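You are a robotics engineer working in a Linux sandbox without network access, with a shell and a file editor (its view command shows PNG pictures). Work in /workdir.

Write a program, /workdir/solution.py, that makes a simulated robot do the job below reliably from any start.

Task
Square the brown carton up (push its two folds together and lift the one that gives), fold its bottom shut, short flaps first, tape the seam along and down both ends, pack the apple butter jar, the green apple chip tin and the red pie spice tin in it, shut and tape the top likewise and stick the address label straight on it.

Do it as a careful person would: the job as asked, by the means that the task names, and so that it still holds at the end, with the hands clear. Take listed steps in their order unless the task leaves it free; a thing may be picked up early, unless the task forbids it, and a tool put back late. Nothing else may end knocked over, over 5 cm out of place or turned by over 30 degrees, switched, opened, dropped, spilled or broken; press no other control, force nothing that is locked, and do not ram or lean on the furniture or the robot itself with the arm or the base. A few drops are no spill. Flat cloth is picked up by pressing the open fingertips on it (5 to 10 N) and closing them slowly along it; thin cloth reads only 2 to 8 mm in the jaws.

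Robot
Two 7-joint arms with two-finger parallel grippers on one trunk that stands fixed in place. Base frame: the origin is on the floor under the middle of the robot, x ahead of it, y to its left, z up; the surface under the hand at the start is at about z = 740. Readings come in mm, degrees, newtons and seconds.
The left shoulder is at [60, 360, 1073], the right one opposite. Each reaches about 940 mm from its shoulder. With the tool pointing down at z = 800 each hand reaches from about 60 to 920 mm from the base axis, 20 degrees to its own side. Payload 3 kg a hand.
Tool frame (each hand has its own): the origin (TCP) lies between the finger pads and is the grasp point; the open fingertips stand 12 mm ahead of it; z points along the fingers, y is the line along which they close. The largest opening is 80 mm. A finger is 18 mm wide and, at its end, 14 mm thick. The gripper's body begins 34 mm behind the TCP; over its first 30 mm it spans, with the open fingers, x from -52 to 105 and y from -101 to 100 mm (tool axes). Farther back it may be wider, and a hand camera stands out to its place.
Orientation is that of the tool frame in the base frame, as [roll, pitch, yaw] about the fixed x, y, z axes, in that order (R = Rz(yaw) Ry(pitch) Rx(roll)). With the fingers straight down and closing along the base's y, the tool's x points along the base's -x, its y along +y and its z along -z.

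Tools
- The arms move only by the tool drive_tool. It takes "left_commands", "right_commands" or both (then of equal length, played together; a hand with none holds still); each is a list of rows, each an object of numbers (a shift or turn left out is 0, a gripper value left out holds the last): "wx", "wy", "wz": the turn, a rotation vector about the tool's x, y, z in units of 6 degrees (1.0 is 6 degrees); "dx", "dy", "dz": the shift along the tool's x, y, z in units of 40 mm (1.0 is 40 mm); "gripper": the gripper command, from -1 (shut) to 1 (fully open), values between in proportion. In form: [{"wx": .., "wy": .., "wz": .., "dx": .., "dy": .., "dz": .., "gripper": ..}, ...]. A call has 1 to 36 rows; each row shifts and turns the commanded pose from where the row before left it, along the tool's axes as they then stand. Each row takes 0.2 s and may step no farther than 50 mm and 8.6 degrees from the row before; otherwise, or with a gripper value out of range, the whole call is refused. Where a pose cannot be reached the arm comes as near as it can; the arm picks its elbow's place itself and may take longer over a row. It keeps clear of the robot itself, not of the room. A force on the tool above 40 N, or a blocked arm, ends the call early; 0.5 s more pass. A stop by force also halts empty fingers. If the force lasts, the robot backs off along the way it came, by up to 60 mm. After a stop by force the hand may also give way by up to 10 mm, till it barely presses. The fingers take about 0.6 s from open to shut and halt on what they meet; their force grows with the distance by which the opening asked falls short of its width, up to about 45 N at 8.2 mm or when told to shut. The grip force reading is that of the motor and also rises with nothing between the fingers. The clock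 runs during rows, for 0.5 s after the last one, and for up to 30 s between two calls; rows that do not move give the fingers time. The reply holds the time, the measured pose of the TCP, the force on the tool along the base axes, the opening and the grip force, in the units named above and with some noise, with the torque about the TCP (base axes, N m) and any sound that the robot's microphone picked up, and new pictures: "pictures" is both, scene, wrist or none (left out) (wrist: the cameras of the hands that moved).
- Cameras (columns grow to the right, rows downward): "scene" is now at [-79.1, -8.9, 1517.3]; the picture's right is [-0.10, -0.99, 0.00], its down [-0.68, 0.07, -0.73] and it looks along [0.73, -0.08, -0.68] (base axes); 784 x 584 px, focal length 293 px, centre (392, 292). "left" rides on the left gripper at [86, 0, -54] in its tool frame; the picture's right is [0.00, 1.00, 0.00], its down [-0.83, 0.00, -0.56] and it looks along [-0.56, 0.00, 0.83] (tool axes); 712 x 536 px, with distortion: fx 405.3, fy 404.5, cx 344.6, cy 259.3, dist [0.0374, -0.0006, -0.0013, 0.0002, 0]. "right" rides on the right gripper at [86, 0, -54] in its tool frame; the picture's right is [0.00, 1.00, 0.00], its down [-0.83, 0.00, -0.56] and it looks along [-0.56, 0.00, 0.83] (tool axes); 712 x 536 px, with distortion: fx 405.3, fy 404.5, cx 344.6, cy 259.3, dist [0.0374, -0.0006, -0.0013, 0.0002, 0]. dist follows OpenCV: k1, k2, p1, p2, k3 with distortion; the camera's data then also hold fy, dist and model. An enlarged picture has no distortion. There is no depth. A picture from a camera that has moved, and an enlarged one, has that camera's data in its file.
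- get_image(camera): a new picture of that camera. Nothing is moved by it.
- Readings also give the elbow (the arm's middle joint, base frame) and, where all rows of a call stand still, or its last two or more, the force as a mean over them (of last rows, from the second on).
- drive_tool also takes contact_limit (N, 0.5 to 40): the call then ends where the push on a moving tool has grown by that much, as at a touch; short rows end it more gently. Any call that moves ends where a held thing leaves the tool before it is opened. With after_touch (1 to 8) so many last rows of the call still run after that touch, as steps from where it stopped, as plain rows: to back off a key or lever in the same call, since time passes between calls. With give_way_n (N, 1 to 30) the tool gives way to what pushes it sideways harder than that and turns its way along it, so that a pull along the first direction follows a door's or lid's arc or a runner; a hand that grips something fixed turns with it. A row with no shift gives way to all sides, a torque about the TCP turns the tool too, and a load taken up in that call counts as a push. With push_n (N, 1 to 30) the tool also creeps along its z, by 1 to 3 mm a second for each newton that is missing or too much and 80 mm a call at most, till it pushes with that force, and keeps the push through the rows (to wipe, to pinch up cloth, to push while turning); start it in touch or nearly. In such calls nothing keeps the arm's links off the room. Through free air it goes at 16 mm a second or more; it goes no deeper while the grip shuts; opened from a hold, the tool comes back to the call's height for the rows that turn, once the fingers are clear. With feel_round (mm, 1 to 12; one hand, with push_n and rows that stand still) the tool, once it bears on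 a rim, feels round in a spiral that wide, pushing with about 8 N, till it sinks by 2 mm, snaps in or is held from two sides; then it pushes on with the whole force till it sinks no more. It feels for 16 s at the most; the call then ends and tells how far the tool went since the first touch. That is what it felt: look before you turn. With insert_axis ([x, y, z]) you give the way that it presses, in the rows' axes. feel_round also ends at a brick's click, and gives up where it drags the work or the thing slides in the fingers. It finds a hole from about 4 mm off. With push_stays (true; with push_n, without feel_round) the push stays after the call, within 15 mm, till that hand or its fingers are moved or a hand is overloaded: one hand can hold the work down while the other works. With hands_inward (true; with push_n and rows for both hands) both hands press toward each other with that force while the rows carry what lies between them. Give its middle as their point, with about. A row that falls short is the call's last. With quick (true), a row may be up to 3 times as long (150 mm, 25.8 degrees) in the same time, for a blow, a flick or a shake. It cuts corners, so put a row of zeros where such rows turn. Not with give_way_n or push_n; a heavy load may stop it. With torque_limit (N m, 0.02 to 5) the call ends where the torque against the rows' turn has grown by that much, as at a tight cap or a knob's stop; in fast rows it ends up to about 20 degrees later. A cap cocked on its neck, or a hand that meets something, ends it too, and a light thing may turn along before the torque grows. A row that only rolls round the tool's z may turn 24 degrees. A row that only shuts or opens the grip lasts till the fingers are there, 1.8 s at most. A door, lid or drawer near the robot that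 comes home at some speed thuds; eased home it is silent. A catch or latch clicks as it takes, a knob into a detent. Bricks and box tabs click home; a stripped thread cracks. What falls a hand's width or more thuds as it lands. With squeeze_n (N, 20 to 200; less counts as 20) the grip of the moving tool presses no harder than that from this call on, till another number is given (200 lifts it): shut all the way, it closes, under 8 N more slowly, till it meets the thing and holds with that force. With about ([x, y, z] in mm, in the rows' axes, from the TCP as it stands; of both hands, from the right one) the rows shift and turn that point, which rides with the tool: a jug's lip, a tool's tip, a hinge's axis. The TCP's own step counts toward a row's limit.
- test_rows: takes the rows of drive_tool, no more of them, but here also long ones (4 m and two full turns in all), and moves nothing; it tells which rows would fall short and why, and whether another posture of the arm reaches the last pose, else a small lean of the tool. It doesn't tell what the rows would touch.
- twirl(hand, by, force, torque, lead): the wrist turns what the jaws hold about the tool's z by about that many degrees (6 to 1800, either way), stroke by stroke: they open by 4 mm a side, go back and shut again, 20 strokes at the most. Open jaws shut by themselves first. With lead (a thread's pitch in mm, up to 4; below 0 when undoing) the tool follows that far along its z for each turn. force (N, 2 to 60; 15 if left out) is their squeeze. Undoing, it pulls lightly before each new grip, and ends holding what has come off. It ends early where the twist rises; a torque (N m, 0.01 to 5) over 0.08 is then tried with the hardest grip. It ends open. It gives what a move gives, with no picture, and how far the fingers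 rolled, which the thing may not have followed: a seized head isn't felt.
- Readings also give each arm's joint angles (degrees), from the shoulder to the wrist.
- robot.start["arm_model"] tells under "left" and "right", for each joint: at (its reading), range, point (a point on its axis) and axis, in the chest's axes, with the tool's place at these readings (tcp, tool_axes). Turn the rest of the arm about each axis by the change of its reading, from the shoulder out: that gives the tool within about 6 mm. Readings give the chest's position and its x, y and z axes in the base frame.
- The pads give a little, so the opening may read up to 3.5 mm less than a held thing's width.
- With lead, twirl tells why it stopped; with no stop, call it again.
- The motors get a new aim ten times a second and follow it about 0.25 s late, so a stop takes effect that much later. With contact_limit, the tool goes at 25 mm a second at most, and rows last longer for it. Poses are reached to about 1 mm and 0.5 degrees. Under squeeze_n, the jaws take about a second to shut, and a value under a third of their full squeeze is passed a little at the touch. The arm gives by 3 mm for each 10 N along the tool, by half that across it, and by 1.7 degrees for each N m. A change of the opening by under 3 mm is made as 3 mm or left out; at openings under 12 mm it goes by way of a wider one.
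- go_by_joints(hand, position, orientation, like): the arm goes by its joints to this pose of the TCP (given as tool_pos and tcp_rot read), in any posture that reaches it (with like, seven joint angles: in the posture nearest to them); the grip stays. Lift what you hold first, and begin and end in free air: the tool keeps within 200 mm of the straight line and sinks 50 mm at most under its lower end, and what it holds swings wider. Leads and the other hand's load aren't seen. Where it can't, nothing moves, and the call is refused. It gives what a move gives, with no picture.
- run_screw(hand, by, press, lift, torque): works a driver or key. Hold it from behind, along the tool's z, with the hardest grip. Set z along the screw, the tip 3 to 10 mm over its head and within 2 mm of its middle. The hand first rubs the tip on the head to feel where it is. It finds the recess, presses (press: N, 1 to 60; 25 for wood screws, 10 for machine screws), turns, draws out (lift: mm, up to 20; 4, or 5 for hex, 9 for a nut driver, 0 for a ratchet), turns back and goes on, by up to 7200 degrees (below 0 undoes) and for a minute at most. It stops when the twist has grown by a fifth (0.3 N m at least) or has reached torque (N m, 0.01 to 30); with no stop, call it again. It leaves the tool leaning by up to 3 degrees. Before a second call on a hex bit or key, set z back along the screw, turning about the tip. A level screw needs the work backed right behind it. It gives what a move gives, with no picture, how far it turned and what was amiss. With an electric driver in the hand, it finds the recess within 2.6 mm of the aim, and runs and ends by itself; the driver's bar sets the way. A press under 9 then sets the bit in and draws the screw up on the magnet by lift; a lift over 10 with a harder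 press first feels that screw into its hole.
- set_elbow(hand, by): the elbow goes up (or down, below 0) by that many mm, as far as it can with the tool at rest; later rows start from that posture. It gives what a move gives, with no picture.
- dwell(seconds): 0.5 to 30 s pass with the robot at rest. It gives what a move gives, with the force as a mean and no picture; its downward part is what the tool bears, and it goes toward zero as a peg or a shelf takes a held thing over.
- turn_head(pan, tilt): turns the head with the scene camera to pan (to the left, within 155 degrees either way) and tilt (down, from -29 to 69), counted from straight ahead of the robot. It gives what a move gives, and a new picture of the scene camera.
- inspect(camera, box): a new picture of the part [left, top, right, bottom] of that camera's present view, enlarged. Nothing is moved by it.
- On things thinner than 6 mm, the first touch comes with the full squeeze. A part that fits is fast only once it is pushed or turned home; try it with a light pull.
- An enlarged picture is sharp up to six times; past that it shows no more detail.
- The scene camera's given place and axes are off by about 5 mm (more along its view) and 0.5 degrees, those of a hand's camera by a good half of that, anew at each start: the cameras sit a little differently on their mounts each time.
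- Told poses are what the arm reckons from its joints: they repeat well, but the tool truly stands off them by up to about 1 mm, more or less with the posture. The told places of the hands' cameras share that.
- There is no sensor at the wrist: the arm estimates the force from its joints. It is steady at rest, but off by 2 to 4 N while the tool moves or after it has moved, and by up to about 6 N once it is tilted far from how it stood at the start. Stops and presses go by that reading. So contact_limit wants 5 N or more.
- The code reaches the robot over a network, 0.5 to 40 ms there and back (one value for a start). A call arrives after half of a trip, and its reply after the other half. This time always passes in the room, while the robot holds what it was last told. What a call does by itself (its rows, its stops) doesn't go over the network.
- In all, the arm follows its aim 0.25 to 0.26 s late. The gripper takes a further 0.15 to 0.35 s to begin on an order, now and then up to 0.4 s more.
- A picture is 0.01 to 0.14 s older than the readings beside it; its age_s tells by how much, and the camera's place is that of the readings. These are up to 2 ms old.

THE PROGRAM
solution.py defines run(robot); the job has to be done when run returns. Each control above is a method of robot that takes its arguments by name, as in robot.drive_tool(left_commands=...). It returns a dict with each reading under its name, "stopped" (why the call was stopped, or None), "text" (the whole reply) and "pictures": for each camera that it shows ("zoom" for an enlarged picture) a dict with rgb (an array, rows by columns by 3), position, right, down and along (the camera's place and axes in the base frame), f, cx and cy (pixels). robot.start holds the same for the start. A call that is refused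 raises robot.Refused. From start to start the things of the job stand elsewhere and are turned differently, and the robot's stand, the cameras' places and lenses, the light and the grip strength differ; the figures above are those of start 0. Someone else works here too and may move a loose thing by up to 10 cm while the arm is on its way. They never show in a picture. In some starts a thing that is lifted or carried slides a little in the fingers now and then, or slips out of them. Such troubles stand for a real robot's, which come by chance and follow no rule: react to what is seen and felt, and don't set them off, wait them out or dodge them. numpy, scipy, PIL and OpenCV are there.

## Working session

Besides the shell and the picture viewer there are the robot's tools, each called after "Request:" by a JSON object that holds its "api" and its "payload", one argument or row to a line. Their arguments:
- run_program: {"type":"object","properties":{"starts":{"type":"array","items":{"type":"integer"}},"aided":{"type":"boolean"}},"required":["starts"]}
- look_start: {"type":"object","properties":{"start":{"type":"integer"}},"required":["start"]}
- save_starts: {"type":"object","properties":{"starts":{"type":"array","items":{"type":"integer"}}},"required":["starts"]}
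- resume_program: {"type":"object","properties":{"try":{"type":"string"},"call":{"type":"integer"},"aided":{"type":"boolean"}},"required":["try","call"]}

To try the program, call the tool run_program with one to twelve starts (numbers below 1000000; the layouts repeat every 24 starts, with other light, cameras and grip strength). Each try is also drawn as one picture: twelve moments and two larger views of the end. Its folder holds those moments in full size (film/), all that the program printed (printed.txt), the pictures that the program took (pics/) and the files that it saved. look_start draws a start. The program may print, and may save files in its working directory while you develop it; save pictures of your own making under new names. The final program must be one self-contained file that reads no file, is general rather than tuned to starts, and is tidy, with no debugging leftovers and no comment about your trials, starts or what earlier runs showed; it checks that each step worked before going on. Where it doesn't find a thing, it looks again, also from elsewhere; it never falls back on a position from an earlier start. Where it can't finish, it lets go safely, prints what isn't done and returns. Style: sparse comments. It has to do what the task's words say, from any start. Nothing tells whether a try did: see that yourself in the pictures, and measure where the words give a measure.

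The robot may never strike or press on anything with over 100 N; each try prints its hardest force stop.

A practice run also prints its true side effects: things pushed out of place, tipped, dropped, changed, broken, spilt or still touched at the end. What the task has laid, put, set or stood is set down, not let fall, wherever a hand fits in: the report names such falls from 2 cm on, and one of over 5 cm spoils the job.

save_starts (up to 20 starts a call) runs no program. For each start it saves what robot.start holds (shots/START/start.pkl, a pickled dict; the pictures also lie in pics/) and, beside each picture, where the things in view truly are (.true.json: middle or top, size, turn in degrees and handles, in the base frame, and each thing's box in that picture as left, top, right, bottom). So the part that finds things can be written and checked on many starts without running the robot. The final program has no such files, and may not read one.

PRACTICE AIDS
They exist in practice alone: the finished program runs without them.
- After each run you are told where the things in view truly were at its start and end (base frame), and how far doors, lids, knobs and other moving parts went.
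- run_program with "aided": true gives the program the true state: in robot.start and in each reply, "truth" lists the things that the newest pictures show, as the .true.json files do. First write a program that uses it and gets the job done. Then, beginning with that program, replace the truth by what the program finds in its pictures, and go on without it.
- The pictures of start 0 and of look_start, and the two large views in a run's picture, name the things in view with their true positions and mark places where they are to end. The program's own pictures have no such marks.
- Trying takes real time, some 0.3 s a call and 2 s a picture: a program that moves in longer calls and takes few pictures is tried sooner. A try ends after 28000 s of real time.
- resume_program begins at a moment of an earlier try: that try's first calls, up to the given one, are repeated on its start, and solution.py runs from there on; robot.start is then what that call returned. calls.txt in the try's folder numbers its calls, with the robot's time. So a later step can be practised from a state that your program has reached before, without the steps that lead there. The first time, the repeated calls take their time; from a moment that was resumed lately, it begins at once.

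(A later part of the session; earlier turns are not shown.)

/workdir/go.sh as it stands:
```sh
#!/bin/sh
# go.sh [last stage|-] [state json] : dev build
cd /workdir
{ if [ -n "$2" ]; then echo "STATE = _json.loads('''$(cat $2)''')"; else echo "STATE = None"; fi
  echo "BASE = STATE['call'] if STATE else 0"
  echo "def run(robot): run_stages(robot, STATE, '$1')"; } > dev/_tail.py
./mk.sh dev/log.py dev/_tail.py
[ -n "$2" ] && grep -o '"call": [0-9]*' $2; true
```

```bash
cd /workdir; cp -r src bak/src_069; ./go.sh -; cat dev/log.py; cat src/i_tape.py
```

```text
# ---- dev logging
import json as _json, traceback as _tb
np.set_printoptions(precision=1, suppress=True, linewidth=200)
SEEN = {}
LOG = open('log.txt', 'w')
def log(*a): print(*a, file=LOG, flush=True)
def both(*a): print(*a); log(*a)
class Spy:
    def __init__(self, robot): self.r, self.n, self.start, self.t, self.Refused = robot, 0, robot.start, 0, robot.Refused
    def __getattr__(self, name):
        def f(**kw):
            r = getattr(self.r, name)(**kw); self.n += 1; self.t = r.get('time_s', self.t)
            T = {t['name']: t for t in r.get('truth', [])}
            who = [f'{x.name}:{x.lineno}' for x in _tb.extract_stack()[:-1] if x.name not in ('call', 'move', 'go', 'grip', 'look', 'zoom', 'zoom_at', 'attempt', 'run', '<module>', '_run_code', '_run_module_as_main', 'run_path', '_run_module_code')][-2:]
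            s = f'{self.n + BASE} [{self.t:.1f}] {name[:5]} ' + '>'.join(who)
            if name in ('inspect', 'get_image'):
                SEEN.clear(); SEEN.update(T)
                c = T.get('brown carton')
                s += ' ' + ' '.join(f"{n[13:].replace(' flap','').replace('bottom','B').replace('top','T')}={v['now']}" for n, v in sorted(T.items()) if 'now' in v and abs(v['now']) > .9 and 'back wall' not in n) + (f" {c['centre']} {c['yaw']} {c['tilt']}" if c else '')
            elif name != 'test_rows':
                for h in HANDS:
                    if h + '_commands' in kw or kw.get('hand') == h or name == 'dwell':
                        s += f" |{h[0]} p" + ','.join(f'{v:.1f}' for v in r[h+'_tool_pos']) + ' F' + ','.join(f'{v:.1f}' for v in r[h+'_force']) + (' T' + ','.join(f'{v:.2f}' for v in r[h+'_torque']) if 'tape' in s or 'bear' in s or 'exp' in s else '') + f" o{r[h+'_opening']:.1f} g{r[h+'_grasp_force']:.0f} q" + ','.join(f'{v:.0f}' for v in r[h+'_joint angles'])
                if r['stopped']: s += f" STOP {r['stopped']}"
                s += ' ' + ' '.join(l[:170] for l in r['text'].split('\n') if not l.startswith(('time_s','left_','right_','left joints','right joints','chest','head','stops so far','stopped in','hardest')))
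            log(s)
            return r
        return f
def dump(job, name, n):
    d = dict(lenses={k: (l.grey.tolist(), l.error.tolist()) for k, l in job.eyes.lenses.items()},
             table=[float(job.eyes.table.front), float(job.eyes.table.left), None if job.eyes.table.leaflet is None else job.eyes.table.leaflet.tolist()],
             goods={g.name: list(map(float, p)) for g, p in job.goods.items()}, site=[job.site.work.tolist(), job.site.flat.tolist(), float(job.site.shelf)],
             call=n, stage=name, bottom_up=job.bottom_up, flaps=list(map(float, job.flaps)), packed={g.name: float(a) for g, a in job.packed.items()}, **{k: getattr(job, k).tolist() for k in ('box', 'gun', 'gun_home', 'label') if getattr(job, k) is not None})
    _json.dump(d, open(f'state_{name}.json', 'w'))
def restore(job, d):
    for k, (g, e) in d['lenses'].items(): job.eyes.lenses[k].grey, job.eyes.lenses[k].error = V(*g), V(*e)
    t = d['table']; job.eyes.table = Table(t[0], t[1], None if t[2] is None else np.array(t[2]))
    job.goods = {g: V(*d['goods'][g.name]) for g in GOODS if g.name in d['goods']}
    job.site = Site(V(*d['site'][0]), V(*d['site'][1]), d['site'][2])
    for k in ('box', 'gun', 'gun_home', 'label'): setattr(job, k, V(*d[k]) if k in d else None)
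    job.bottom_up = d.get('bottom_up', True); job.flaps = V(*d.get('flaps', OPEN)); job.packed = {g: d['packed'][g.name] for g in GOODS if g.name in d.get('packed', {})}
    job.eyes.wide = job.eyes.look('scene')
_locate_box = Job.locate_box
def _logged_box(self, name, *a, **k):
    r = _locate_box(self, name, *a, **k); log('      box', name, self.box, r[0]); return r
Job.locate_box = _logged_box
_print = print
def print(*a, **k):
    _print(*a, **k)
    if 'file' not in k: log('!!', *a)
def both(*a): print(*a)
def _wrap(name, show=lambda a, r: r):
    f = globals()[name]
    def g(*a, **k):
        r = f(*a, **k); log('      ' + name, show(a, r)); return r
    globals()[name] = g
_wrap('look_for'); _wrap('plan_raising', lambda a, r: r and np.array(r)); _wrap('plan_aside', lambda a, r: np.array(r[1:])); _wrap('locate_standing', lambda a, r: a[0].flaps); _wrap('taped'); _wrap('label_on_top'); _wrap('goods_inside', lambda a, r: {g.colour: round(float(v), 1) for g, v in r.items()})
NAMES = 'look room square stand fold1 tape1 tip upright spread jar green red erect fold2 tape2 gunback label press'.split()
def run_stages(robot, state=None, last=None):
    spy = Spy(robot); job = Job(spy); stages = list(zip(NAMES, STEPS))
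    if state:
        restore(job, state); stages = stages[NAMES.index(state['stage']) + 1:]
    for name, (_, f, tries) in stages:
        try: job.attempt(f, tries)
        except Exception as t:
            print(f'FAILED {name} at call {spy.n + BASE}: {t!r}'); log(_tb.format_exc()); return job
        dump(job, name, spy.n + BASE); log(f'== {name} done, call {spy.n + BASE}, t={spy.t:.0f} box {job.box}')
        if name == last: break
    print(f'done to {name}, call {spy.n + BASE}')
    return job
_put = put_gun_down
def put_gun_down(job):
    job.eyes.look('right'); _put(job)
_hold = hold_flaps
def hold_flaps(job):
    job.eyes.look('right'); _hold(job)
_fit = fit
def fit(*a, **k):
    r = _fit(*a, **k)
    if len(a[1]) == 7: log('      fit7', r[0], '%.2f' % r[1])
    return r


# ---------------------------------------------------------------- taping

# The hand in the gun's frame. So tilted, the camera's housing backs the handle against the roll's weight.
GUN_GRIP = pose((-36, -18.4, -6), aim(V(sin(13.5), 0, -cos(13.5)), -X))
GUN_SLIDING_GRIP = pose((-45, -18.4, 13), aim(-Z, -X))
ROLLER, ROLLER_RADIUS = V(141.5, -51.9, -1), 12


def locate_gun(job):
    job.gun = job.eyes.search('tape gun', find_gun, 'right')
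    T = gun_frame(job.gun) @ GUN_GRIP
    job.arms.go('right', shifted(T, 120 * Z - 29 * heading(job.gun[2])), jaws=50, wait=2)
    place = best_fit(gun_red_parts, [job.gun], job.eyes.look('right'), 'red', 0.6, reaches=(10, 5, 3, 2))
    if place is None:
        raise Trouble('the tape gun is not where it was')
    job.gun = place


def holds_gun(arms):
    return 16 < arms.opening('right') < 28


def grip_gun(job, grip):
    arms, T = job.arms, gun_frame(job.gun) @ grip
    arms.go('right', pose(level(T[:3, 3], TABLE + 75), T[:3, :3]), jaws=46, step=25)
    if arms.go('right', T, step=10, wait=1, contact_limit=12):
        raise Trouble('the fingers struck the tape gun')
    arms.grip('right', 0)
    if not holds_gun(arms):
        raise Trouble('the fingers missed the tape gun')
    return T


def slide_gun(job, to):
    arms, T = job.arms, grip_gun(job, GUN_SLIDING_GRIP)
    U = gun_frame(to) @ GUN_SLIDING_GRIP
    arms.go('right', [shifted(T, 1.5 * Z), shifted(U, 1.5 * Z), U], step=12, wait=1)
    arms.grip('right', 50, wait=1)
    arms.go('right', shifted(U, 45 * Z), step=20)
    job.gun = to


def room_for_gun(job, near):
    """The nearest place for the gun where the hand that holds it keeps clear of the label feeder."""
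    outline = cv2.convexHull(np.vstack([feeder_outline(job.label), *label_sheet(job.label)])[:, :2].astype(np.float32))
    for shift in range(0, 90, 5):
        place = near - shift * Y
        points = carry(gun_frame(place) @ GUN_GRIP, HAND_POINTS)
        if all(cv2.pointPolygonTest(outline, tuple(p[:2]), True) < -14 for p in points[points[:, 2] < LABEL_Z + 8]):
            break
    return place


def take_gun(job):
    """Lifts the gun from wherever it lies; job.gun is then where it is to be put down."""
    locate_gun(job)
    if job.gun_home is None:
        job.gun_home = job.gun
    place = room_for_gun(job, job.gun)
    if apart(place, job.gun) > 7:
        slide_gun(job, place)
        locate_gun(job)
    T = grip_gun(job, GUN_GRIP)
    job.arms.go('right', shifted(T, 120 * Z), step=15, wait=2)
    if not holds_gun(job.arms):
        raise Trouble('the tape gun slipped out of the fingers')
    job.gun = room_for_gun(job, job.gun_home)


def gun_way(job):
    """From over the gun's place to beside the carton. It turns nose down near the robot, where the arm has room."""
    T = gun_frame(job.gun) @ GUN_GRIP
    turning = pose((min(T[0, 3], 630), -400, 985), T[:3, :3])
    return [shifted(T, 120 * Z), turning, shifted(roller_at(job, 20, job.rim() + 70, 0), -200 * Y)]


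def put_gun_down(job):
    arms, T, way = job.arms, gun_frame(job.gun) @ GUN_GRIP, gun_way(job)
    arms.go('right', way[::-1] if arms.aimed['right'][2, 2] > -0.7 else way[0], step=25, turn=6)
    arms.go('right', shifted(T, 0.5 * Z), step=5, wait=2, contact_limit=9)
    arms.grip('right', 46, wait=1)
    arms.go('right', shifted(T, 110 * Z), step=25)


def return_gun(job):
    locate_gun(job)
    if apart(job.gun, job.gun_home) > 100 or abs(wrap(job.gun[2] - job.gun_home[2])) > 20:
        take_gun(job)
        put_gun_down(job)
        locate_gun(job)
    if apart(job.gun, job.gun_home) > 15:
        slide_gun(job, job.gun_home)
        job.gun = job.eyes.search('tape gun', find_gun, 'right')
    job.arms.home()
    if apart(job.gun, job.gun_home) > 25:
        raise Trouble('the tape gun is not back in its place')


def roller_at(job, along, z, lean):
    """The hand's pose for the gun with its roller there on the seam, its handle leaning away from the robot."""
    ahead = heading(job.box[2])
    nose, roll_side = -cos(lean) * Z - sin(lean) * ahead, cos(lean) * ahead - sin(lean) * Z
    R = np.column_stack([nose, roll_side, np.cross(nose, roll_side)])
    return pose(job.on_box(along, 0, z) - R @ ROLLER, R) @ GUN_GRIP


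def hold_flaps(job):
    def hold(dz):
        return pose(job.on_box(-75, 0, job.rim() + 2 + TIP + dz), down(job.box[2] + 180))

    arms = job.arms
    arms.go('left', [hold(110), hold(60)], jaws=70, step=30, wait=1)
    idle = arms.force('left')[2]
    arms.go('left', hold(-7), step=8, wait=2)
    if arms.force('left')[2] - idle < 6:
        raise Trouble('the fingers have not come down on the flaps')


def hold_from_the_side(job):
    """Once tape holds the far half of the seam, the left hand makes way for the gun."""
    arms, top = job.arms, job.rim() + 1.75
    ahead, left = heading(job.box[2]), heading(job.box[2] + 90)

    def side(dz):
        return touching(aim(-left - Z, left), job.on_box(10, 56, top + dz), Z)

    T = arms.aimed['left']
    arms.go('left', shifted(T, 25 * Z), step=8)
    arms.go('left', [shifted(T, 40 * Z + 60 * left - 20 * ahead), shifted(T, 60 * Z + 160 * left - 20 * ahead),
                     shifted(side(60), 110 * left), side(25)], jaws=60)
    arms.go('left', side(-10), step=8, wait=2)


def run_tape(job):
    """Up the far wall, along the seam and down the near wall, where a tilt of the gun cuts the tape.

    The roller is felt onto each face and lifted round the corners, on which it would jam.
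    """
    arms, top, ahead = job.arms, job.rim() + 1.75, heading(job.box[2])
    wall, shut = HALF_LENGTH + CARD / 2 + ROLLER_RADIUS, arms.opening('right')

    def at(along, dz, lean, sag=0):
        T = roller_at(job, along, top + dz, lean)
        return turned(T, T[:3, 3], np.cross(Z, ahead), -sag)

    def pried():
        """The angle by which the gun has turned between the jaws, going by their opening."""
        return (arms.opening('right') - shut) / 0.26

    def bear(way, normal, push, give):
        """How far into the face the roller is aimed to push so hard, with give mm for a newton.

        Where the push pries the jaws open first, it also tells how much more would be needed.
        """
        idle, width, depth = arms.force('right') @ normal, arms.opening('right'), push * give * 0.7
        for _ in range(5):
            arms.go('right', way(depth), step=4, wait=2)
            missing = (push - (arms.force('right') @ normal - idle)) * give
            if missing < 1.5 * give:
                return depth + min(missing, 0), 0
            if arms.opening('right') > width + 0.35:
                return depth, 5
            depth += min(missing, 4)
        raise Trouble('the roller does not bear on the carton')

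    def roll(*way):
        if arms.go('right', way, step=5, wait=1, contact_limit=15):
            raise Trouble('the tape gun caught on the carton')

    arms.go('right', gun_way(job), step=25, turn=6)
    for harder in (0, 3, 6):
        arms.go('right', at(140, 45, -4), step=25, turn=6)
        arms.go('right', at(wall + 14, -47, -4), step=20, wait=2)
        depth, more = bear(lambda d: at(wall - d, -47, -4), ahead, 6.5, 1.1)
        snaps, far = arms.snaps, wall - depth - more - harder
        roll(at(far, -10, -4), at(far, -2, -4), at(far + 4, 20, -4))
        arms.go('right', at(94, 20, 5), step=6, turn=4, wait=2)
        high = ROLLER_RADIUS - bear(lambda d: at(94, ROLLER_RADIUS - d, 5), Z, 8, 0.5)[0]
        if arms.snaps == snaps:
            break
        arms.go('right', at(94, 45, 5), step=10)
    roll(at(20, high, 15))
    hold_from_the_side(job)
    roll(at(-40, high - 1, 8), at(-98, high - 1.5, 5))
    # The flatter the gun lies, the less the wall's push pries a weak grip open.
    flat = np.interp(arms.squeeze('right'), (20, 30), (-76, -64))
    arms.go('right', [at(-108, high + 6, 0), at(-wall - 4, high, -30), at(-wall - 7, -9, flat)], step=12, turn=5, wait=2)
    sag = pried()
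    depth, more = bear(lambda d: at(d - wall, -9, flat, sag), -ahead, 6.5, 0.7)
    roll(at(depth + more / 2 - wall, -50, flat, sag))
    for depth, lean in ((50, -52), (50, -42), (50, -38), (50, -35), (48, -31)):
        arms.go('right', at(2 - wall, -depth, lean, pried()), turn=3, wait=1)
        if 'snap' in arms.last['text']:
            break
    arms.go('right', shifted(arms.aimed['right'], -28 * ahead), step=15)
    job.tape_run = True


def leave_seam(job):
    """The gun comes off the carton before the hand that steadies it."""
    arms, top = job.arms, job.rim() + 1.75
    roller = carry(arms.aimed['right'] @ inverse(GUN_GRIP), ROLLER)
    over_carton = roller[1] > job.box[1] - 100
    if over_carton:
        arms.go('right', shifted(arms.aimed['right'], max(0, top + 45 - roller[2]) * Z), step=15)
    T = arms.aimed['left']
    arms.go('left', [shifted(T, 70 * Z), shifted(T, 100 * Z + 80 * heading(job.box[2] + 90)), HOME['left']], step=30)
    if over_carton:
        arms.go('right', roller_at(job, -60, top + 80, 0), step=25, turn=6)


def taped(job, view, stations, least):
    """Whether at nearly all the stations (along, z) the carton's middle differs in colour from its sides."""
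    def colours(across):
        points = np.array([[job.on_box(along, b, z) for b in across] for along, z in stations])
        return np.log(np.median(sample(view.rgb, view.project(points)), axis=1) + 10)

    sides = (colours(range(-55, -36, 2)) + colours(range(37, 56, 2))) / 2
    return (np.linalg.norm(colours(range(-12, 13, 2)) - sides, axis=1) > least).mean() > 0.9


def seam_taped(job, view):
    stations = [(along, job.rim() + 1.75) for along in range(-90, 91, 6)]
    return job.flaps[[LEFT, RIGHT]].min() > 70 and taped(job, view, stations, 0.09)


def fully_taped(job):
    def end_taped(view, along):
        return taped(job, view, [(along, top - depth) for depth in range(12, 36, 2)], 0.4)

    view, _ = locate_standing(job, SHUT, SPRUNG, close=True)
    top, wall = job.rim() + 1.75, HALF_LENGTH + CARD / 2
    if not (seam_taped(job, view) and end_taped(view, -wall)):
        return False
    aside = pose(job.on_box(40, 120, top + 120), down(job.box[2] + 100))
    job.arms.go('left', aside, jaws=80)
    view = job.eyes.look_over('left', job.on_box(wall, 0, 0), top - TABLE + 110, 75, job.box[2] + 15)
    job.arms.go('left', aside)
    return end_taped(view, wall)


def tape_seam(job):
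    if not (job.tape_run and fully_taped(job)):
        locate_standing(job, SPRUNG, SHUT, close=True)
        job.attempt(take_gun)
        try:
            hold_flaps(job)
            run_tape(job)
        finally:
            leave_seam(job)
            if holds_gun(job.arms):
                put_gun_down(job)
        if not fully_taped(job):
            job.tape_run = False
            raise Trouble('the tape does not run along the seam and down both ends')
    job.tape_run = False
```

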